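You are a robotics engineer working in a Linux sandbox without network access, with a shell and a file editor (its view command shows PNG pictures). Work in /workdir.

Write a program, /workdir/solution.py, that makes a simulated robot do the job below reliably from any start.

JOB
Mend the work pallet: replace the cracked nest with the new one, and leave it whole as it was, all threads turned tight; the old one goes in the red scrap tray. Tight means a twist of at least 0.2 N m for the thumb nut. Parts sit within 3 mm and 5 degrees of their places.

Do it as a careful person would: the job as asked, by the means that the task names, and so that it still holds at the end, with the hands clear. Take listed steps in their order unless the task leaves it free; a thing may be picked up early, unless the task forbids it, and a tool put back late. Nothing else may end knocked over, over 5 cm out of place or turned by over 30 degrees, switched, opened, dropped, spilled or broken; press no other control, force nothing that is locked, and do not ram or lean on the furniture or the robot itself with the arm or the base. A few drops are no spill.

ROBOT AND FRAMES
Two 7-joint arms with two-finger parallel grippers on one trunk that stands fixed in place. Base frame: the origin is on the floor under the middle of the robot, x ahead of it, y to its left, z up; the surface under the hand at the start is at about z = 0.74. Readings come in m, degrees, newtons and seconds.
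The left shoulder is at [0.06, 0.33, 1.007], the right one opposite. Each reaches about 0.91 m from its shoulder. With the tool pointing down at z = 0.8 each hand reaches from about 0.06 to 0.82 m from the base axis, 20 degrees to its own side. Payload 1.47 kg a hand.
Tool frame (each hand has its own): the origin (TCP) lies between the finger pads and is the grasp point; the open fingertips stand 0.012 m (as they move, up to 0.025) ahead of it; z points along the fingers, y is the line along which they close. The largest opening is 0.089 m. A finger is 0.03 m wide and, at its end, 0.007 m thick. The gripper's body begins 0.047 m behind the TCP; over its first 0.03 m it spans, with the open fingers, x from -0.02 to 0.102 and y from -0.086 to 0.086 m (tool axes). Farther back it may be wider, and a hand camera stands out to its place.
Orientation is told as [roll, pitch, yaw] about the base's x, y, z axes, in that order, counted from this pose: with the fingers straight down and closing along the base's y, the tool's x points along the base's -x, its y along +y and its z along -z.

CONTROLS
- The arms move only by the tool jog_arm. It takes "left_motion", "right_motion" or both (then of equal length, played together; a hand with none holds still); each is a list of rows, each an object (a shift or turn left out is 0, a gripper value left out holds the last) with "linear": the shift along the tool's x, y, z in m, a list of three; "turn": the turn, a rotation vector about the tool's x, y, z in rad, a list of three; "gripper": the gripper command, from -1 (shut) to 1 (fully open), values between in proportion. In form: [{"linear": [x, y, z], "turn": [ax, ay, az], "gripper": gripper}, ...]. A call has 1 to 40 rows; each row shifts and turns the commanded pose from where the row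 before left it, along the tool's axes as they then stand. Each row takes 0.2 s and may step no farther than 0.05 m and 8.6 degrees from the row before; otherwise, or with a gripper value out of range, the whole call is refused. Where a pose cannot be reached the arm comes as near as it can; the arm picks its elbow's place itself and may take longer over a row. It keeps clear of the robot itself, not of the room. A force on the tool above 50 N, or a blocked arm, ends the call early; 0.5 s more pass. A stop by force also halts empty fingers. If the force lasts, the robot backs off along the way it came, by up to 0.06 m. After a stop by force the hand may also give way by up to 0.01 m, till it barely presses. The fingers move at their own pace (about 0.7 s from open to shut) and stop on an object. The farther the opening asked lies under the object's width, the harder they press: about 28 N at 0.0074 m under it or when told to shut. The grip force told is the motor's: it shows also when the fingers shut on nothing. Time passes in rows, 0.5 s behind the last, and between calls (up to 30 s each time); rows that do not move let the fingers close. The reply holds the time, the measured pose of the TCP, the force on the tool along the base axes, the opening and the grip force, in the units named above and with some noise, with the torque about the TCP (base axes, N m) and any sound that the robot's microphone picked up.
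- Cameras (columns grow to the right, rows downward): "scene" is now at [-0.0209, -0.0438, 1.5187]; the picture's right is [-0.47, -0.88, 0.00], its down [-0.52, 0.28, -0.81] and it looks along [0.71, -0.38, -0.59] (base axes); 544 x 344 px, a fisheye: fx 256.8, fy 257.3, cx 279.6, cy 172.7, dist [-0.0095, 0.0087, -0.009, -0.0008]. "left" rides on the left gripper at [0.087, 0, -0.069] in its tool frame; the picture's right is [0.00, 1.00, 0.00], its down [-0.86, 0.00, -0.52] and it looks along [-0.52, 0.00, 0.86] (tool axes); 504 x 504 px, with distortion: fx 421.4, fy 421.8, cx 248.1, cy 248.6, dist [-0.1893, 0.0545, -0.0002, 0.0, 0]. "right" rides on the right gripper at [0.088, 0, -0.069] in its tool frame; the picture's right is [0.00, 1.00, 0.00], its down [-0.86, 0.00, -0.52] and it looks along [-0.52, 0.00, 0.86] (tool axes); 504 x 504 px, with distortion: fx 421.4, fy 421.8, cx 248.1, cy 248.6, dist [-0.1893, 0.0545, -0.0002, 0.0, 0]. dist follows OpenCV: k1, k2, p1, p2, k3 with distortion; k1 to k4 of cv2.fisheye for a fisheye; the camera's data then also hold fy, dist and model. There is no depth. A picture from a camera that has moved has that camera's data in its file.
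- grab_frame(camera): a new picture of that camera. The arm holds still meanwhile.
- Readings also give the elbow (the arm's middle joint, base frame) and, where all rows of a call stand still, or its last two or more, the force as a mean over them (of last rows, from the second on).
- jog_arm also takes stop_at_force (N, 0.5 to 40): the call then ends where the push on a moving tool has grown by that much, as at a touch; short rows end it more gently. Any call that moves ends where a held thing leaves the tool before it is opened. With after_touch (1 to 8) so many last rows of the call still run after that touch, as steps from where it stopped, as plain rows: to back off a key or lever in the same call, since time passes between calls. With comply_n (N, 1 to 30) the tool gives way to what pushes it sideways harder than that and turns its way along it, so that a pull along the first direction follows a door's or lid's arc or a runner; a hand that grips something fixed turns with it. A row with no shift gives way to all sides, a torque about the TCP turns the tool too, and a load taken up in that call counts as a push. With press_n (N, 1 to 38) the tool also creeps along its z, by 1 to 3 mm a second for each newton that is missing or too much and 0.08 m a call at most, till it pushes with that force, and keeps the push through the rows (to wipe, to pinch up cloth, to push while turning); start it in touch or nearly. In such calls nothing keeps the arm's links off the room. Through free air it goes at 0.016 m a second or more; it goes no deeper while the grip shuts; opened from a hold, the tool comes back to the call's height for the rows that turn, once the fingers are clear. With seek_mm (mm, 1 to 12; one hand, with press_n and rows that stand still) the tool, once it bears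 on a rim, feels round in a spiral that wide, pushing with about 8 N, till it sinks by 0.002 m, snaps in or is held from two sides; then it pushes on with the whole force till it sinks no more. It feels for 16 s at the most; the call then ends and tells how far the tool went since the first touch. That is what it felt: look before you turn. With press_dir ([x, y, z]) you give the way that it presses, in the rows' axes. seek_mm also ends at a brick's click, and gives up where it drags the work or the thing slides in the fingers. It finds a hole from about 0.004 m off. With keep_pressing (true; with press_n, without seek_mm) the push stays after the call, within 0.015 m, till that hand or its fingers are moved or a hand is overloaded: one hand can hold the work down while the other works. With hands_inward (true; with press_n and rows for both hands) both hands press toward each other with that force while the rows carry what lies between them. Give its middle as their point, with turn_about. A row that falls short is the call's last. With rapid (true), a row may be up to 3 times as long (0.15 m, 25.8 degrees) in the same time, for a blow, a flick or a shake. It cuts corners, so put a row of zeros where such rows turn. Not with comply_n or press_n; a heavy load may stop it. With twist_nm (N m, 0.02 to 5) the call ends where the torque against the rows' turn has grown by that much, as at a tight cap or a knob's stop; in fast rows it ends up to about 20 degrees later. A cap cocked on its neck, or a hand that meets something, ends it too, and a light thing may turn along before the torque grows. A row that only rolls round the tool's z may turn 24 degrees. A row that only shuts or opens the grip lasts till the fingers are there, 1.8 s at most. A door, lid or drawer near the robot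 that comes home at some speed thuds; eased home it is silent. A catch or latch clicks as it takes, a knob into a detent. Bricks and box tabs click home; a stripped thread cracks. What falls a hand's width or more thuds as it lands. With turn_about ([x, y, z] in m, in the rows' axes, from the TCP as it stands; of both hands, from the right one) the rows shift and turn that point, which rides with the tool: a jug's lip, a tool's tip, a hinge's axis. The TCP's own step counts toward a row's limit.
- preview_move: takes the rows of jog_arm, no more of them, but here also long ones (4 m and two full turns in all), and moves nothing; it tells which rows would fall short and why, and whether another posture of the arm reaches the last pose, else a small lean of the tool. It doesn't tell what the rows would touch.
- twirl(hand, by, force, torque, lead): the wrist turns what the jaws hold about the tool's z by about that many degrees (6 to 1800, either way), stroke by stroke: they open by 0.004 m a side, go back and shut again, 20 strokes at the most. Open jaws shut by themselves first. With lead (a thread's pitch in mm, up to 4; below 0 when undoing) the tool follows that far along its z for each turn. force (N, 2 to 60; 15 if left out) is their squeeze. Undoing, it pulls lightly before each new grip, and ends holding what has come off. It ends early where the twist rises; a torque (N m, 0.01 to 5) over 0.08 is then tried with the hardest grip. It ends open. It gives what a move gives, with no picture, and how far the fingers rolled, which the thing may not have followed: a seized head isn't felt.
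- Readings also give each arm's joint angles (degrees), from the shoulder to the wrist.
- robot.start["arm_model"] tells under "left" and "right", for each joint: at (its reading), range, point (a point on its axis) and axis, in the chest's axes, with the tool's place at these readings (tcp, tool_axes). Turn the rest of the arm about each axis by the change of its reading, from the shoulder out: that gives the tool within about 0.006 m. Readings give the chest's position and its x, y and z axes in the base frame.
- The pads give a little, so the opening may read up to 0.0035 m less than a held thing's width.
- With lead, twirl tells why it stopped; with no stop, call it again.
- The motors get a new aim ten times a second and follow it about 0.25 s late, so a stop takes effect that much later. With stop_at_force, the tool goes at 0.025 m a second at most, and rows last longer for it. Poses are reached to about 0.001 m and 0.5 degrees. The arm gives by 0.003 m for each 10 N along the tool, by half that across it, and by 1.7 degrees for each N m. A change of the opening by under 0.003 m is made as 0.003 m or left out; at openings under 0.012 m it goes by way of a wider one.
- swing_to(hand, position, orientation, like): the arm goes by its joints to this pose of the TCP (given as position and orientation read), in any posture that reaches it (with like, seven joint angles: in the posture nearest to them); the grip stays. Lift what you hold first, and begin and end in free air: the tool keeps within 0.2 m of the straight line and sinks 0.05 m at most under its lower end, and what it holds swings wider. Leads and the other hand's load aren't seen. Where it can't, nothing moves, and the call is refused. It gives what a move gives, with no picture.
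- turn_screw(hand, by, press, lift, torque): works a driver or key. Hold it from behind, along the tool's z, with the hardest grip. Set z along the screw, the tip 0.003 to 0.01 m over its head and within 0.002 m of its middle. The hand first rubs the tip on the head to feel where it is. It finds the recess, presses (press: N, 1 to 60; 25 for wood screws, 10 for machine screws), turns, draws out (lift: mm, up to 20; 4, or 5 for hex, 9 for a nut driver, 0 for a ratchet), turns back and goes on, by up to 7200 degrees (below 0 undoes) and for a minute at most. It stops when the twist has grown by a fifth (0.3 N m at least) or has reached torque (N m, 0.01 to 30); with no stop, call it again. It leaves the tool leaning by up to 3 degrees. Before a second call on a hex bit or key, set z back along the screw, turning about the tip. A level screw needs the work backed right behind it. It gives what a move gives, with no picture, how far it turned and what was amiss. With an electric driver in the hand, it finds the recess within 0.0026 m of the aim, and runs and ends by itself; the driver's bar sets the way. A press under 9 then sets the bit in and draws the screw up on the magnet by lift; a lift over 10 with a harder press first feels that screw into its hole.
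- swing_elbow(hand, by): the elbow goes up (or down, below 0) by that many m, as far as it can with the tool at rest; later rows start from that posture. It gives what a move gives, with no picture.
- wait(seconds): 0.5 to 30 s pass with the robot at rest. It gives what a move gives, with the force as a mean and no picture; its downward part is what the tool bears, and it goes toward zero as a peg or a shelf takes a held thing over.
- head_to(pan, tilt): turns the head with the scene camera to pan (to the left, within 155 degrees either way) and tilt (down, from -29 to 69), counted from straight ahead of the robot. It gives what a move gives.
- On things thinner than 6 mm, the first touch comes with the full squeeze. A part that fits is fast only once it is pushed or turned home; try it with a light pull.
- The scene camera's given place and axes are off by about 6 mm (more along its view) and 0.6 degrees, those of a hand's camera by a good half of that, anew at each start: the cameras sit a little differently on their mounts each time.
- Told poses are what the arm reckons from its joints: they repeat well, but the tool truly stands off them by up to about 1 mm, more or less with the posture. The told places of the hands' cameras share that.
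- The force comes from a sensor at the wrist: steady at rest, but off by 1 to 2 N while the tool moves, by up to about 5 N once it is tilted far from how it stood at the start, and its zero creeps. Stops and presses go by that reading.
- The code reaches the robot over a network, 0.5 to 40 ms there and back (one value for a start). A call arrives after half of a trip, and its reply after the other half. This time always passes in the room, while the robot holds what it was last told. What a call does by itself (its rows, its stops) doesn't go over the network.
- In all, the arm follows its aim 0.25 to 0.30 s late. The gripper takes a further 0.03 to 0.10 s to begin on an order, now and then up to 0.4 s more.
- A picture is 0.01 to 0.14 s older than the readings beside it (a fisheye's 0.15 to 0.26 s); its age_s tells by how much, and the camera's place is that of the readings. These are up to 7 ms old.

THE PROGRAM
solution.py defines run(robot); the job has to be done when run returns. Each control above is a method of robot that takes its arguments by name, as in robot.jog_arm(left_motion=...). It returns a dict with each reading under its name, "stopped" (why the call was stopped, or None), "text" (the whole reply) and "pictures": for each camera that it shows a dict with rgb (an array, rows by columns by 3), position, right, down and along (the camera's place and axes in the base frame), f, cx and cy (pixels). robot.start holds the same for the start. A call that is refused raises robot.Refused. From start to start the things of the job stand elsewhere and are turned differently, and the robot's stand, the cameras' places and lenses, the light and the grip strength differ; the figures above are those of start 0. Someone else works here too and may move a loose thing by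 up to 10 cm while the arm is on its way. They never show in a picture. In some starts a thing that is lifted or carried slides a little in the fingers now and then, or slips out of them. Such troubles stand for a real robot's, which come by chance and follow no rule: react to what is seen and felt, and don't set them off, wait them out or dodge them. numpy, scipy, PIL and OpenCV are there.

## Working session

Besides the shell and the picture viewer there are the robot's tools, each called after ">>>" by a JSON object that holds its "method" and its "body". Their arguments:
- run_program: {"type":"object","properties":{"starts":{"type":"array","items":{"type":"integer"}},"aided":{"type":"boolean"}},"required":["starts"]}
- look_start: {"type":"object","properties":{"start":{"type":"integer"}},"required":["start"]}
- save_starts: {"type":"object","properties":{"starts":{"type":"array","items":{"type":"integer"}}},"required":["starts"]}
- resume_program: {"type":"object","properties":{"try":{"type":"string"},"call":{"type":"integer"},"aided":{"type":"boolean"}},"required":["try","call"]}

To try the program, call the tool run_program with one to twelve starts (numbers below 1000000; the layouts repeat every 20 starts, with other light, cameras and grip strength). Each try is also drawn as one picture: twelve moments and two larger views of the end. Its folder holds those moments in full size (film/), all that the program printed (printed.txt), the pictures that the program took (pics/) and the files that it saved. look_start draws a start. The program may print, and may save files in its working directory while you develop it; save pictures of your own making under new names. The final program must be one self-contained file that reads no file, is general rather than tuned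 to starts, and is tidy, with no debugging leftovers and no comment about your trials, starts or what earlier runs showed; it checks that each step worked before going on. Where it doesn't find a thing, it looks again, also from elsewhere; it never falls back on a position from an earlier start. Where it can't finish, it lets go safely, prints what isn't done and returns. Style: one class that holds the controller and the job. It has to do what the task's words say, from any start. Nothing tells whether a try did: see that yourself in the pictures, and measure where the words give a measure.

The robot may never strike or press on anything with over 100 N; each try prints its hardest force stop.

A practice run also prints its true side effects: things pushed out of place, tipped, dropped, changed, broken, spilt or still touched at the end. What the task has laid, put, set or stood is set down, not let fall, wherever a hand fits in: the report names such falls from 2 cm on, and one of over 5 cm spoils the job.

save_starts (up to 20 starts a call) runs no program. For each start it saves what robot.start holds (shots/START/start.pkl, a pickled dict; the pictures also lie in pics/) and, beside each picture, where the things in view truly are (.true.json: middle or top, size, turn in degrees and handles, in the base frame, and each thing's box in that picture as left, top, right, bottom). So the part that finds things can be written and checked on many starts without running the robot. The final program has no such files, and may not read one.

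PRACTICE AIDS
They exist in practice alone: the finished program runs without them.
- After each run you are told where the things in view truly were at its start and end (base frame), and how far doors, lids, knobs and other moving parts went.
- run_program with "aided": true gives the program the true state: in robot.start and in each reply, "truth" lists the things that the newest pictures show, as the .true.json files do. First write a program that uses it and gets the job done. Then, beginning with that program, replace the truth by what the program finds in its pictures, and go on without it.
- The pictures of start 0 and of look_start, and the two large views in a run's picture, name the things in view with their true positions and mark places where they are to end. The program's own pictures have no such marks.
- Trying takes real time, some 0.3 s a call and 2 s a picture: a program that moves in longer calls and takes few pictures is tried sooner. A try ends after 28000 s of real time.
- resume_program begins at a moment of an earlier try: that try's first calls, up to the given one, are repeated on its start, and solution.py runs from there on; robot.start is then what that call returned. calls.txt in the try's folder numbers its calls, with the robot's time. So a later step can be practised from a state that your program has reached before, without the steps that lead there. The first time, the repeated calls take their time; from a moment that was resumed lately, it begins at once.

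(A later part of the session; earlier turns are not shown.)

```bash
cd /workdir; cat dev/p0_head.py; cat dev/p5_job.py
```

```text
"""Mend the work pallet: swap the cracked nest for the new one and clamp it down again."""
import contextlib
import itertools

import cv2
import numpy as np
from scipy import ndimage
from scipy.spatial.transform import Rotation

MM = 0.001
UP = np.array([0.0, 0.0, 1.0])
FINGERS_DOWN = np.diag([-1.0, 1.0, -1.0])
COMPASS = np.array([[np.cos(angle), np.sin(angle)] for angle in np.arange(24) * np.pi / 12]).T
SIDES = {"left": 1, "right": -1}
TABLE_HEIGHT = 0.74
FULL_OPENING = 0.089
# How far the fingertips stand ahead of the TCP at an opening, both in mm.
TIP_REACH = ([0, 28, 36, 52, 70, 89], [24.1, 25.0, 24.7, 22.6, 18.6, 12.2])
ARM_GIVE = 0.5 * MM         # how far the aim runs ahead of a pressing tool, for each newton
PAD_DEPTH = 6 * MM          # from the fingertips back to where a part is pinched
SPARE_OPENING = 11 * MM
TILT_RANGE = (-22, 58)      # how far the hand may pitch close over the table
# Boxes in the tool frame that cover the gripper's body, camera and wrist: middle and half size in mm.
HAND_BODY = [(False, np.array(centre) * MM, np.array(half) * MM)
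             for centre, half in (((0, 0, -62), (20, 86, 15)), ((41, 0, -62), (61, 40, 15)),
                                  ((38, 0, -110), (80, 50, 33)), ((0, 0, -210), (50, 50, 70)))]

PALLET, FRAME, TRAY = "pallet", "clamp frame", "scrap tray"
OLD_NEST, NEW_NEST = "cracked nest", "new nest"
NUTS = ("first thumb nut", "second thumb nut")

# Drawings of the parts in mm, origin in the middle of the foot, x along the long side.
#   boxes: half length, half width, from z, to z      drums: x, radius, from z, to z
#   rects: half length, half width, z                 rings: x, y, radius, z
NEST_DRAWING = dict(boxes=[(37, 24, 0.5, 5), (28, 16, 5, 30)], rects=[(23.7, 11.6, 31)])
NUT_DRAWING = dict(drums=[(0, 8.1, 0, 12.7), (0, 13.9, 12.7, 23.1), (0, 13.1, 22, 24)],
                   rings=[(0, 0, 3.2, 24)])
DRAWINGS = {
    PALLET: dict(boxes=[(69, 50, 0, 25)], drums=[(-54, 3, 25, 47), (54, 3, 25, 47)],
                 rings=[(x, y, 3.1, 25.5) for x in (-58, 58) for y in (-40, 40)]),
    FRAME: dict(boxes=[(68, 26, 0, 10)], rects=[(28.8, 16.8, 10)],
                rings=[(-54, 0, 3.9, 10), (54, 0, 3.9, 10)]),
    TRAY: dict(boxes=[(75, 60, 0, 30)]),
    OLD_NEST: NEST_DRAWING, NEW_NEST: NEST_DRAWING, NUTS[0]: NUT_DRAWING, NUTS[1]: NUT_DRAWING,
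}
TRAY_FLOOR = 4 * MM
TRAY_WALLS = [(False, np.array(centre) * MM, np.array(half) * MM) for side in (-1, 1)
              for centre, half in (((73 * side, 0, 15), (2, 60, 15)), ((0, 58 * side, 15), (75, 2, 15)))]
# The leaflet stands behind the work; the slab covers it and its prop, from the middle of its foot.
LEAFLET_WIDTH, LEAFLET_HEIGHT, LEAFLET_LEAN = 0.42, 0.297, 27
LEAFLET_SLAB = [(False, np.array([0.1, 0, LEAFLET_HEIGHT / 2]),
                 np.array([0.1, LEAFLET_WIDTH / 2, LEAFLET_HEIGHT / 2]))]
# Where each part sits on the pallet (x, z), and the highest point that it is lowered past, in mm.
SEATS = {OLD_NEST: (0, 20, 25), NEW_NEST: (0, 20, 25), FRAME: (0, 25.4, 51),
         NUTS[0]: (-54, 35.4, 47), NUTS[1]: (54, 35.4, 47)}
# The ways to hold each part, the best first: the angle from its x to the fingers' closing line,
# then in mm its width there, the fingertips' height over its foot, and the grip's place along its y.
NEST_HOLDS = [(90, 32, 11, 0), (0, 56, 11, 0), (90, 48, -3.5, 0)]
NUT_HOLDS = [(angle, 28, 12, 0) for angle in (90, 60, 120, 30, 150, 0)]
FRAME_HOLDS = [(90, 52, 1.6, 0), (90, 9.6, 1.6, 21.3), (90, 9.6, 1.6, -21.3)]
HOLDS = {OLD_NEST: NEST_HOLDS, NEW_NEST: NEST_HOLDS, FRAME: FRAME_HOLDS,
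         NUTS[0]: NUT_HOLDS, NUTS[1]: NUT_HOLDS}
NUT_DIAGONAL = 34 * MM
WAYS_UP = [(0, 0, 0), (0, 0, 90), (80, 0, 0), (0, 80, 0), (180, 0, 0)]

PITCH = 1 * MM
THREAD_LENGTH = 6 * MM
TWIST_NEEDED = 0.2
TWIST_AIMED = 0.27
TWIST_LIMIT = 0.31
TWIST_FELT = 0.11
STROKE = 120
CLASH_COST = 500
TRIES = 5
MISHAPS = 16


class PalletMender:
    """The controller (geometry, vision, motion) and the job itself."""

    def __init__(self, robot):
        self.robot = robot
        self.reading = dict(robot.start)
        self.shapes = {name: self.build(**drawing) for name, drawing in DRAWINGS.items()}
        self.hand = "left"
        self.aim = {hand: self.tool(hand) for hand in SIDES}
        self.mount = {hand: np.linalg.inv(self.tool(hand))
                      @ self.told_pose(robot.start["pictures"][hand]) for hand in SIDES}
        self.mount_error = {camera: np.eye(4) for camera in (*SIDES, "scene")}
        self.felt_table = {}        # hand: the table's height as that arm reckons it
        self.resting = set()        # the hands that stand aside
        self.loose = {}             # part: pose in the base frame
        self.mounted = {}           # part: pose on the pallet
        self.done = set()           # the parts that need no more work
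        self.tried = []             # the grasps tried since a part was last lifted
        self.held = None
        self.in_hand = None         # the held part's pose in the tool frame
        self.sight_bias = None      # from the held part's fitted pose to its true one
        self.leaflet = self.pose((2.0, 0, TABLE_HEIGHT))        # far off until it is seen
        self.free_grid = self.free_room = None

    # ----------------------------------------------------------- handling parts

    def strain(self, tool):
        """A cost for turning far, for nearing the leaflet or the arm's limits, and for a straight wrist."""
        yaw, pitch, roll = self.angles(tool)
        slack = SIDES[self.hand] * (yaw - self.wrist_yaw(tool[:3, 3], 0))
        tip, wrist = self.stretch(self.hand, self.apply(tool, [(0, 0, 0), (0, 0, -0.25)]))
        return (0.1 * abs(yaw - self.angles(self.aim[self.hand])[0]) + 0.5 * abs(pitch) + abs(roll)
                + 0.2 * abs(slack - 90) + 20 * max(0.0, abs(slack - 165) - 145)
                + 4000 * max(0.0, abs(wrist - 0.47) - 0.21) + 1500 * max(0.0, tip - wrist - 0.04)
                + 8000 * max(0.0, 0.04 - self.leaflet_gap(tool)))

    def crowding(self, tool, width, name):
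        """A cost for how near the open hand comes to the table and the parts, and for a blocked view."""
        hand = self.finger_solids(width, SPARE_OPENING) + HAND_BODY
        corners = np.vstack(self.outlines([(hand, tool)]))
        edges = np.vstack([self.apply(self.place(part), self.shapes[part]["points"][::2])
                           for part in (*self.loose, *self.mounted)])
        gaps = np.array([self.gap_to([(hand, tool)], edges).min(), corners[:, 2].min() - self.table,
                         self.gap_to(self.others(name), corners).min()]) / MM
        unseen = self.hidden((tool @ self.mount[self.hand])[:3, 3],
                             self.apply(tool, [UP * (self.tip(width) - PAD_DEPTH)]), self.others(name))
        return (10 * np.clip(4 - gaps, 0, 20) + CLASH_COST * ((gaps <= 0) | unseen)).sum()

    @staticmethod
    def tilt_short(up):
        """By how many degrees the hand cannot pitch far enough to stand a held part upright."""
        pitch = np.degrees(np.arctan2(up[0], -up[2]))
        return pitch - np.clip(pitch, *TILT_RANGE)

    def grasps(self, name):
        """The ways to take a loose part: their cost, the tool's pose and the part's width."""
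        place = self.loose[name]
        upright = self.lean(place) < 1
        for rank, (angle, width, tips, aside) in enumerate(HOLDS[name]):
            for line in np.outer((1, -1), place[:3, :3] @ self.spin(angle)[:, 0]):
                roll = np.degrees(np.arcsin(np.clip(line[2], -1, 1)))
                for pitch in () if abs(roll) > 62 else (0,) if upright else range(-20, 41, 10):
                    pads = self.pose(self.apply(place, (0, aside * MM, tips * MM + PAD_DEPTH)),
                                     self.attitude(self.heading(line) - 90, 0, roll) @ self.spin(pitch, "y"))
                    up = place[:3, 2] @ pads[:3, :3]
                    cost = (0 if name in NUTS else 250 if aside else 70 * rank) + self.strain(pads) \
                        + 5 * abs(self.tilt_short(up)) + np.degrees(np.arccos(np.clip(-up[2], -1, 1)))
                    for along, back in itertools.product((0, 5, -5, 9, -9), (0, 2.5, 5)):
                        shift = self.pose((along * MM, 0, PAD_DEPTH - back * MM - self.tip(width * MM)))
                        yield cost + 6 * abs(along) + 40 * back, pads @ shift, width * MM

    def rough_grasps(self, name):
        """The ways to take a nut from straight above, whichever of its sides the pads then meet."""
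        axis = self.heading(self.loose[name][:, 2])
        for turn, along, depth in itertools.product(range(0, 360, 15), (0, 4, -4, 8, -8), (8, 4)):
            tool = self.pose(self.middle(name), self.attitude(axis + turn)) \
                @ self.pose((along * MM, 0, depth * MM - self.tip(NUT_DIAGONAL)))
            cost = self.strain(tool) + abs(self.wrap(turn, 0, 90)) + 6 * (abs(along) - depth)
            yield cost, tool, NUT_DIAGONAL

    def roomiest(self, grasps, name):
        """The cheapest of the grasps, once crowding and fruitless attempts are counted in."""
        best = (np.inf, None, None)
        for cost, tool, width in sorted(grasps, key=lambda grasp: grasp[0]):
            if cost < best[0]:
                cost += self.crowding(tool, width, name) \
                    + 250 * sum(self.close(tool, tried, 4 * MM, 15) for tried in self.tried)
                best = min(best, (cost, tool, width), key=lambda grasp: grasp[0])
        if best[1] is None:
            raise RuntimeError(f"the {name} lies so that it cannot be gripped")
        return best[1:]

    def best_grasp(self, name):
        """The tool's pose for taking a part, and the part's width there."""
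        if name in self.mounted:
            place, (_, width, tips, _) = self.place(name), np.array(HOLDS[name][0]) * MM
            yaw = self.wrap(self.heading(place[:, 0]), self.work_yaw())
            return self.pose(place[:3, 3] + UP * (tips + self.tip(width)), self.attitude(yaw)), width
        return self.roomiest(self.grasps(name), name)

    def reach_for(self, name):
        """Bring the open fingers round a part, looking at it once more from just above."""
        grasp, width = self.best_grasp(name)
        for _ in range(TRIES):
            self.tried.append(grasp)
            self.grip(width + SPARE_OPENING)
            self.travel(self.clear_of_parts(grasp @ self.pose(-0.025 * UP)))
            if not self.spot(self.snap(), name):
                self.locate(name)
            planned, (grasp, width) = self.tried.pop(), self.best_grasp(name)
            if self.close(planned, grasp, 0.008, 12):
                break
        else:
            raise RuntimeError(f"the {name} does not stay in one place")
        nearest = self.local(grasp, self.apply(self.place(name), self.shapes[name]["points"]))[:, 2].min()
        self.move(grasp @ self.pose(UP * max(nearest - self.tip(width) - 0.006, -0.04)))
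        self.tried.append(grasp)
        if self.feel(grasp, 6, 0.005) and not self.close(grasp, self.tool(), 1.8 * MM, 3):
            raise RuntimeError(f"the fingers met something on the way to the {name}")

    def close_on(self, name):
        """Shut the fingers, at first only a little: on nothing, their tips would run into the table."""
        width = min((hold[1] * MM for hold in HOLDS[name]),
                    key=lambda width: abs(width + SPARE_OPENING - self.width))
        self.grip(width - 8 * MM)
        if not -3.5 * MM < self.width - width < 1.5 * MM:
            raise RuntimeError(f"the fingers did not close squarely on the {name}")
        self.grip(0)

    def lift_clear(self, name, pose):
        del (self.loose if name in self.loose else self.mounted)[name]
        self.held, self.in_hand, self.tried = name, np.linalg.inv(self.tool()) @ pose, []
        if self.feel(self.clear_of_parts(self.aim[self.hand], 0), 12, 0.004):
            raise RuntimeError(f"the {self.let_go()} is stuck")

    def take_up(self, name):
        """Note how the gripped part lies in the fingers, and lift it clear."""
        view = self.snap()
        guess = self.place(name).copy()
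        offsets = [self.local(view["tool"], self.middle(name))[1] - hold[3] * MM for hold in HOLDS[name]]
        guess[:3, 3] -= view["tool"][:3, 1] * min(offsets, key=abs)
        pose, rating = self.rate(view, name, guess, reaches=(10, 6, 3, 2))
        if rating < 0.4:
            raise RuntimeError(f"the {name} is not seen between the fingers")
        afloat = self.rate(view, name, pose, (5 * MM, 0.3 * MM, 5 * MM, 0, 0, 0), axes=view["tool"],
                           reaches=(3, 2, 2))[0]
        self.sight_bias = self.pose(np.clip(self.local(afloat, pose[:3, 3]), -1.5 * MM, 1.5 * MM))
        self.lift_clear(name, pose)

    def pick(self, name):
        self.reach_for(name)
        self.close_on(name)
        self.take_up(name)

    def fit_held(self, view):
        """Fit the held part, which can slide along the pads and swing between them."""
        pads = view["tool"] @ self.pose(UP * (self.tip(self.width) - PAD_DEPTH))
        freedom = (5 * MM, 0.3 * MM, 5 * MM, 0, 0.1, 0 if self.held in NUTS else 0.005)
        best = (None, -1.0)
        for slide, sink, swing in ((0, 0, 0), (0, 5, 0), (5, 0, 0), (-5, 0, 0), (0, 2, 0.2),
                                   (0, 2, -0.2), (0, 10, 0), (10, 0, 0), (-10, 0, 0)):
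            step = np.array([slide * MM, 0, sink * MM, 0, swing, 0])
            guess = self.nudged(view["tool"] @ self.in_hand, step, pads)
            best = max(best, self.rate(view, self.held, guess, freedom, axes=pads,
                                       reaches=(12, 8, 5, 3, 2)), key=lambda pair: pair[1])
            if best[1] > 0.8:
                break
        return best

    def check_held(self, view):
        pose, rating = self.fit_held(view)
        if rating < 0.45:
            raise RuntimeError(f"the {self.held} is not seen clearly in the fingers")
        self.in_hand = np.linalg.inv(view["tool"]) @ pose @ self.sight_bias

    def held_turn(self):
        """0 where the fingers close across the held part, 90 where they close along it."""
        return 90 if self.held not in NUTS and abs(self.in_hand[1, 0]) > 0.7 else 0

    def tool_for(self, position, yaw):
        """The tool's pose that stands the held part there or, if it cannot, lays it on its side."""
        up = self.in_hand[:3, 2]
        line = np.cross(up, np.cross((0, 1, 0), up)) if self.held in NUTS \
            else self.in_hand[:3, :3] @ self.spin(self.held_turn())[:, 1]
        line = line * np.sign(line[1]) / np.linalg.norm(line)
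        short = self.tilt_short(up)
        if abs(short) > (20 if self.held in NUTS else 40):
            short = np.sign(short) * max(90, abs(short))
        rotation = self.spin(yaw) @ np.array([np.cross(line, up), line, up]) @ self.spin(-short, "y")
        part = self.pose(rotation=rotation) @ self.in_hand
        lowest = min(part[2, 3], self.apply(part, self.shapes[self.held]["points"])[:, 2].min())
< truncated lines 269-362 >
... self.pose(position, self.attitude(yaw))

    def thread_left(self, name):
        """How high the nut stands over the frame."""
        return self.mounted[name][2, 3] - self.seat(name)[2, 3]

    def stroke(self, name, sense, pace=20.0, **options):
        """Grip a nut anew and turn it, sense 1 off and -1 on; tells whether it resisted.

        As a stroke is well short of a half turn, each new grip draws the nut back to the tool's axis.
        """
        aim = self.aim[self.hand]
        yaw, begin = self.angles(aim)[0], self.wrist_yaw(self.middle(name), 95) - sense * STROKE / 2
        stopped = self.jog([self.opening(0.037), *self.rows_between(aim, self.over_stud(name, yaw), 0.01),
                            *self.roll(begin - yaw), {}, self.opening(0.021)])
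        if stopped or abs(self.width - 0.0275) > 0.002:
            raise RuntimeError(f"the fingers lost the {name} while turning it")
        resisted = self.jog(self.roll(sense * STROKE, pace), twist_nm=TWIST_FELT, **options)
        if "press_n" in options:
            self.ease_off()
        if not resisted:
            lift = self.thread_left(name) + sense * PITCH * STROKE / 360
            self.mounted[name] = self.seat(name, np.clip(lift, 0, THREAD_LENGTH))
        return resisted

    def spin_nut(self, name, rise):
        """Turn a free-running nut till it has risen by that much; tells whether it resisted."""
        strokes = round(abs(rise) / PITCH * 360 / STROKE)
        return any(self.stroke(name, np.sign(rise)) for _ in range(strokes))

    def unscrew(self, name):
        """Turn a nut till a light pull shows that it is off its thread, and lift it."""
        for attempt in range(TRIES):
            self.reach_for(name)
            if self.thread_left(name) < PITCH:
                self.move(self.over_stud(name, self.work_yaw() - 15, 52.8 * MM))
                self.close_on(name)
                self.jog([{}] + self.roll(30, 6), press_n=6)
                self.ease_off()
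            threaded = attempt > 0 or self.thread_left(name) < THREAD_LENGTH - PITCH
            if threaded:
                if self.spin_nut(name, max(THREAD_LENGTH - self.thread_left(name), 0) + 0.7 * PITCH):
                    continue
                self.reach_for(name)
            self.close_on(name)
            start, before = self.aim[self.hand], self.wrench()[0]
            self.jog(self.roll(10 if threaded else 0, 5) + [{"linear": [0.0, 0.0, -1.2 * MM]}] * 2)
            if before - self.wrench()[0] < 2.5:
                self.mounted[name][2, 3] += self.tool()[2, 3] - start[2, 3]
                return self.take_up(name)
            self.feel(self.raised(self.aim[self.hand], -2.4 * MM), 10)
        raise RuntimeError(f"the {name} does not come off")

    def run_down(self, name):
        """Start a nut on its thread and spin it down till it bears on the frame."""
        for _ in range(TRIES):
            self.reach_for(name)
            if self.thread_left(name) < 1.6 * PITCH:
                break
            if any(self.stroke(name, -1, 12, press_n=4) for _ in range(2)):
                self.jog(self.roll(20, 8))
            else:
                self.spin_nut(name, 0.8 * PITCH - self.thread_left(name))
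        else:
            raise RuntimeError(f"the {name} does not take its thread")
        for _ in range(12):
            if self.stroke(name, -1, 7, press_n=4):
                break

    def twist_home(self, name):
        """Twist a seated nut in small steps, leaning on it so that the pallet cannot turn along.

        Gives the highest twist that lasted over three steps.
        """
        start = self.over_stud(name, self.work_yaw() + 25, 52.8 * MM)
        self.move(start)
        zero = self.wrench()[1]
        self.close_on(name)
        press = float(np.clip(0.36 * self.reading[f"{self.hand}_finger_force"], 6, 11))
        self.jog([{}] * 2, press_n=press, keep_pressing=True)
        twists, best = [0.0, 0.0], 0.0
        for _ in range(26):
            self.jog(self.roll(-2), press_n=press, keep_pressing=True)
            twists.append(self.reading[f"{self.hand}_moment"][2] - zero)
            best = max(best, np.mean(twists[-3:]))
            slipping = best > TWIST_NEEDED and np.mean(twists[-3:]) < best - 0.07
            if best >= TWIST_LIMIT or slipping or self.tool()[2, 3] < start[2, 3] - 0.008:
                break
        self.ease_off()
        return best

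    def tighten(self, name):
        best = 0.0
        for _ in range(3):
            self.reach_for(name)
            if self.thread_left(name) > 1.2 * MM:
                raise RuntimeError(f"the {name} is not down on the frame")
            best = max(best, self.twist_home(name))
            self.locate(PALLET)
            if best >= TWIST_AIMED:
                break
        if best < TWIST_NEEDED:
            raise RuntimeError(f"the {name} took only {best:.2f} N m")
        print(f"The {name} is tight at {best:.2f} N m.")

    # ------------------------------------------------------------------ the job

    def bears_nuts(self, view, pallet):
        masks = [self.silhouette(view, [(self.shapes[name]["solids"], pallet @ self.seat(name))])
                 for name in NUTS]
        return all((view["colour"][NUTS[0]] & mask).sum() > 0.1 * mask.sum() for mask in masks)

    def survey(self):
        """Find the pallet, the new nest, the tray and the bare table with the head camera."""
        for hand in reversed(SIDES):
            self.hand = hand
            self.rest()
        wanted, self.loose = (PALLET, NEW_NEST, TRAY), {}
        for pan, tilt in ((0, 58), (25, 55), (-25, 55), (0, 42)):
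            self.reading.update(self.robot.head_to(pan=pan, tilt=tilt))
            self.reading.update(self.robot.wait(seconds=0.5))
            view = self.snap("scene")
            for name in wanted:
                found = [guess for guess in self.guesses(view, name)
                         if name != PALLET or self.bears_nuts(view, guess)]
                if found and name not in self.loose:
                    self.loose[name] = found[0]
                    if name == PALLET:
                        self.find_leaflet(view)
                        self.map_table(view)
            if all(name in self.loose for name in wanted):
                self.mounted = {name: self.seat(name) for name in (OLD_NEST, FRAME, *NUTS)}
                return self.use_hand_for(PALLET, NEW_NEST)
        raise RuntimeError("not found: " + ", ".join(set(wanted) - set(self.loose)))

    def take_off(self, name):
        """Take a nut or the frame off the pallet and stand it on the table."""
        self.use_hand_for(PALLET)
        if name in NUTS:
            self.unscrew(name)
        else:
            self.pick(name)
        self.park()
        if not self.spot(self.snap(), name):
            raise RuntimeError(f"the {name} does not stand where it was set down")

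    def in_tray(self, name):
        x, y, z = self.local(self.loose[TRAY], self.middle(name))
        return abs(x) < 0.055 and abs(y) < 0.04 and z < 0.024

    def put_in_tray(self):
        for _ in range(TRIES):
            floor = self.apply(self.loose[TRAY], TRAY_FLOOR * UP)
            yaw = self.best_yaw(floor, range(0, 360, 30))
            self.travel(self.tool_for(floor + 0.035 * UP, yaw))
            self.spot_below(TRAY)
            if np.linalg.norm((self.middle(TRAY) - floor)[:2]) < 0.012 and self.set_down(floor, yaw):
                return self.release(floor[2])
        raise RuntimeError(f"the {self.held} could not be set down in the tray")

    def scrap(self, name):
        self.use_hand_for(name, TRAY)
        self.locate(TRAY)
        if not self.in_tray(name):
            self.use_hand_for(name, TRAY)
            self.pick(name)
            self.put_in_tray()
            self.locate(TRAY)
            if not self.spot(self.snap(), name) or not self.in_tray(name):
                raise RuntimeError(f"the {name} is not seen in the tray")
        self.done.add(name)

    def put_on(self, name):
        self.use_hand_for(name, PALLET)
        self.pick(name)
        if abs(self.in_hand[1, 3]) > 0.01:
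            raise RuntimeError(f"the {name} is held by its edge and needs a new grip")
        self.put_on_pallet(THREAD_LENGTH if name in NUTS else 0.0)

    def screw_on(self, name):
        if name not in self.mounted:
            self.put_on(name)
        self.run_down(name)
        self.tighten(name)
        self.done.add(name)

    def inspect(self):
        self.use_hand_for(PALLET)
        self.locate(PALLET)
        target = self.middle(PALLET)
        slack = SIDES[self.hand] * (self.work_yaw(90) - self.wrist_yaw(target, 0))
        view = self.look(target, 0.2, self.wrap(slack, 95))
        for name in (NEW_NEST, FRAME, *NUTS):
            if not self.sits_home(view, name):
                raise RuntimeError(f"the {name} is not seen in its place")
        self.done.add(PALLET)

    def steps_left(self):
        """What remains to be done, in order: its wording, its method and the part it handles."""
        steps = [] if self.mounted or self.felt_table else [("find the parts", self.survey)]
        if NEW_NEST not in self.mounted:
            steps += [(f"take off the {name}", self.take_off, name)
                      for name in (*NUTS, FRAME) if name not in self.loose]
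        if OLD_NEST not in self.done:
            steps += [(f"put the {OLD_NEST} in the {TRAY}", self.scrap, OLD_NEST)]
        steps += [(f"fit the {name}", self.put_on, name) for name in (NEW_NEST, FRAME)
                  if not {NEW_NEST, name} <= set(self.mounted)]
        steps += [(f"screw the {name} tight", self.screw_on, name) for name in NUTS if name not in self.done]
        return steps + ([] if PALLET in self.done else [("check the pallet", self.inspect)])

    # ----------------------------------------------------------- after a mishap

    def make_safe(self):
        """Set down what is held, open the fingers and lift them clear."""
        if self.held:
            with contextlib.suppress(RuntimeError):
                self.park()
        if self.held:
            self.feel(self.raised(self.aim[self.hand], self.table - self.tool()[2, 3]), 4)
            self.let_go()
        elif self.reading[f"{self.hand}_finger_force"] > 2:
            self.grip(self.width + SPARE_OPENING)
        if PALLET in self.loose:
            self.move(self.clear_of_parts(self.aim[self.hand]), exact=False)

    def settled(self, name, pose):
        """Note how a part was found; tells whether it sits on the pallet or stands as it should."""
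        if name == FRAME and self.lean(pose) > 90:
            pose = pose @ self.pose(UP * self.shapes[name]["height"], self.spin(180, "x"))
        if name in NUTS:        # any turn about its axis will do: make its y level
            pose = pose @ self.pose(rotation=self.spin(self.heading(pose[2])))
        self.mounted.pop(name, None)
        self.loose[name] = pose
        lowest = np.vstack(self.outlines([(self.shapes[name]["solids"], pose)]))[:, 2].min() - self.table
        if lowest < 2.5 * MM:
            pose[2, 3] -= lowest
        if self.lean(pose) > (15 if name in NUTS else 2.5):
            return False
        pose[:3, :3] = self.spin(self.work_yaw() if name in NUTS else self.heading(pose[:, 0]))
        x, y, lift = self.local(self.loose[PALLET] @ self.seat(name), pose[:3, 3])
        turn = self.wrap(self.heading(pose[:, 0]) - self.work_yaw())
        most = THREAD_LENGTH if name in NUTS else 0.0
        if np.hypot(x, y) < 3.5 * MM and -2 * MM < lift < most + 2 * MM and abs(turn) < 4:
            self.mounted[name] = self.seat(name, np.clip(lift, 0, most))
            del self.loose[name]
            return True
        if name == OLD_NEST and self.in_tray(name):
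            self.done.add(name)
            return True
        if lowest < 2.5 * MM:
            pose[2, 3] = self.table
        return lowest < 2.5 * MM

    def draw_out(self, name):
        """Carry a nut that is hemmed in to a free place, and leave it there as it lay."""
        grasp, width = self.roomiest(self.rough_grasps(name), name)
        down = self.pose(self.free_spot(name) + UP * width / 2 - self.middle(name)) @ grasp
        self.tried.append(grasp)
        self.grip(width + SPARE_OPENING)
        self.travel(self.clear_of_parts(grasp))
        if self.feel(grasp, 4, 0.005) and not self.close(grasp, self.tool(), 4 * MM, 3):
            raise RuntimeError(f"the fingers find no room beside the {name}")
        self.grip(0)
        if not 0.02 < self.width < width:
            raise RuntimeError(f"the fingers got no hold of the {name}")
        self.lift_clear(name, self.loose[name])
        self.travel(self.clear_of_parts(down, 0.025))
        self.feel(self.raised(down, -0.012), 3, 0.002)
        self.release(self.table)

    def sort_out(self, name):
        """See how a part lies, and stand it on the table if it is tipped or lies on something."""
        for _ in range(TRIES):
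            if self.settled(name, self.pin_down(name)):
                return
            if name in NUTS and (len(self.tried) > 1
                                 or self.crowding(*self.best_grasp(name), name) > CLASH_COST):
                self.draw_out(name)
            else:
                self.pick(name)
                self.park()
            self.rest()
        raise RuntimeError(f"the {name} does not stand upright")

    def recover(self, names):
        """Clear the hand and find the pallet and the parts in question anew."""
        self.make_safe()
        self.rest()
        if not self.felt_table:
            return
        self.use_hand_for(PALLET)
        self.grip(0.07)
        self.locate(PALLET)
        for name in names:
            self.sort_out(name)
        if NEW_NEST in self.mounted and FRAME in self.loose:
            self.use_hand_for(PALLET)
            if not self.sits_home(self.look(self.middle(PALLET), 0.22), NEW_NEST):
                self.sort_out(NEW_NEST)

    def run(self):
        mishaps, in_doubt, names = 0, False, []
        while self.steps_left() and mishaps < MISHAPS:
            try:
                if in_doubt:
                    self.recover(names)
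                else:
                    _, step, *names = self.steps_left()[0]
                    step(*names)
                in_doubt = False
            except (RuntimeError, ValueError, self.robot.Refused) as mishap:
                print(f"Mishap: {mishap}.")
                mishaps, in_doubt = mishaps + 1, True
        for last_move in (self.make_safe, self.rest):
            with contextlib.suppress(RuntimeError, ValueError, self.robot.Refused):
                last_move()
        left = [step[0] for step in self.steps_left()]
        print("Not done: " + "; ".join(left) + "." if left else "The pallet is mended.")


def run(robot):
    PalletMender(robot).run()
```

```bash
cd /workdir; sed -n 165,265p dev/p5_job.py; ls runs/034_start85 | head -30; ls runs/034_start85/pics | tail -20; cat dev/vv.py
```

```text
        rotation = self.spin(yaw) @ np.array([np.cross(line, up), line, up]) @ self.spin(-short, "y")
        part = self.pose(rotation=rotation) @ self.in_hand
        lowest = min(part[2, 3], self.apply(part, self.shapes[self.held]["points"])[:, 2].min())
        return self.pose(position - (*part[:2, 3], lowest), rotation)

    def best_yaw(self, position, turns):
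        """Of the yaws at these turns to the pallet, the handiest for setting the held part down."""
        def cost(yaw):
            tool = self.tool_for(position, yaw)
            return self.strain(tool) + self.crowding(tool, self.width, self.held)

        return min((self.work_yaw() + turn for turn in turns), key=cost)

    def release(self, level):
        """Leave the held part standing at that height, and rise."""
        pose = self.loose[name := self.let_go()]
        self.loose[name] = self.pose((*pose[:2, 3], level), self.spin(self.heading(pose[:, 0])))
        self.move(self.raised(self.aim[self.hand], 0.035))

    def set_down(self, position, yaw):
        """Lower the held part on to a surface; tells whether it met that, and nothing higher."""
        self.check_held(self.snap())
        down = self.tool_for(position, yaw)
        self.move(self.clear_of_parts(down, 0.01))
        touched = self.feel(self.raised(down, 0.004), 4, 0.005) \
            or self.feel(self.raised(down, -0.006), 3, 0.002)
        return touched and self.tool()[2, 3] < down[2, 3] + 0.008

    def park(self):
        """Stand the held part on a free place of the table."""
        name = self.held
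        for _ in range(TRIES):
            spot = self.free_spot(name)
            yaw = self.best_yaw(spot, range(0, 360, 180 if name == FRAME else 30))
            self.travel(self.clear_of_parts(self.tool_for(spot, yaw), 0.025))
            if self.set_down(spot, yaw):
                return self.release(self.table)
            self.rule_out(spot)
        raise RuntimeError(f"the {name} could not be set down")

    def put_on_pallet(self, lift=0.0):
        """Guide the held part by sight over its seat, and ease it down on to it."""
        name, first_yaw = self.held, self.work_yaw(self.held_turn())
        seat = self.seat(name, lift)
        over = SEATS[name][2] * MM - seat[2, 3] + 0.003

        def target(height, shift=(0, 0)):
            return self.tool_for(self.apply(self.loose[PALLET] @ seat, (*shift, height)),
                                 self.wrap(self.work_yaw(self.held_turn()), first_yaw))

        def gap():
            return self.tool()[2, 3] - target(0)[2, 3]

        self.travel(self.clear_of_parts(target(over + 0.006), 0.025))
        for shift in np.array([(0, 0), (0, 0), (1, 0), (-1, 0), (0, 1), (0, -1)]) * 1.2 * MM:
            for _ in range(TRIES):
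                view = self.spot_below(PALLET)
                self.check_held(view)
                if np.linalg.norm((target(over, shift) - view["tool"])[:2, 3]) < 0.003:
                    break
                self.travel(target(max(over, gap()), shift))
            self.move(target(over, shift), step=0.008)
            if np.linalg.norm((target(over, shift) - self.tool())[:2, 3]) > 0.5 * MM:
                self.move(target(over - MM, shift))
            self.feel(target(-0.005, shift), 4, 0.002)
            for _ in range(2):
                if gap() > 1.2 * MM:
                    wiggle = 12 if name in NUTS else 1.5
                    self.jog([{}] * 3 + self.roll(wiggle, wiggle / 2) + self.roll(-2 * wiggle, wiggle / 2)
                             + self.roll(wiggle, wiggle / 2), press_n=5)
            if -3 * MM < gap() < 1.8 * MM:
                break
            self.feel(self.raised(self.aim[self.hand], over + 0.003 - gap()), 12)
        else:
            raise RuntimeError(f"the {name} does not go on to its seat")
        self.release(self.table + seat[2, 3])
        self.mounted[name] = seat
        del self.loose[name]
        if not self.sits_home(self.snap(), name, lift):
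            raise RuntimeError(f"the {name} does not sit home")

    def sits_home(self, view, name, lift=0.0):
        """Whether the view shows the part level and in place on the pallet."""
        if not self.spot(view, PALLET):
            return False
        seat = self.loose[PALLET] @ self.seat(name, lift)
        freedom = (0.3 * MM, 0.3 * MM, 3 * MM, 0, 0, 0) if name in NUTS \
            else (MM, MM, 3 * MM, 0.03, 0.03, 0.05)
        pose, rating = self.rate(view, name, seat, freedom, reaches=(8, 5, 3, 2))
        return rating > 0.45 and self.close(seat, pose, 2.5 * MM, 3.5)

    # --------------------------------------------------------------- thumb nuts

    def over_stud(self, name, yaw, tips=54 * MM):
        """The tool's pose round a nut on its stud; by default the fingertips clear the nest."""
        position = self.apply(self.loose[PALLET], (SEATS[name][0] * MM, 0, tips + self.tip(0.028)))
        return self.pose(position, self.attitude(yaw))

    def thread_left(self, name):
        """How high the nut stands over the frame."""
        return self.mounted[name][2, 3] - self.seat(name)[2, 3]
calls.txt
film
film.png
log.txt
pics
printed.txt
solution.py
step0.pkl
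step1.pkl
step2.pkl
step3.pkl
step4.pkl
v007.pkl
v011.pkl
v013.pkl
v015.pkl
v017.pkl
v019.pkl
v026.pkl
v078.pkl
v086.pkl
v096.pkl
v098.pkl
v100.pkl
v102.pkl
v105.pkl
v110.pkl
v118.pkl
v120.pkl
v122.pkl
391_left.json
391_left.png
393_left.json
393_left.png
395_left.json
395_left.png
399_left.json
399_left.png
408_left.json
408_left.png
410_left.json
410_left.png
412_left.json
412_left.png
414_left.json
414_left.png
416_left.json
416_left.png
420_left.json
420_left.png
import sys; sys.path.insert(0,'/workdir/dev')
from off import *
ims=[]
for a in sys.argv[1:]:
    if 'start' in a: run=a; continue
    m,v=load(run,int(a)); ims.append(cv2.resize(v['rgb'][...,::-1],(400,400),interpolation=cv2.INTER_AREA)); h=m.hand; print(a,m.tool()[:3,3].round(3),m.angles(m.tool()).round(),m.width,m.reading[h+'_finger_force'],m.reading[h+'_contact_force'])
while len(ims)%3: ims.append(ims[0]*0)
cv2.imwrite('/tmp/a.png',np.vstack([np.hstack(ims[i:i+3]) for i in range(0,len(ims),3)]))
```

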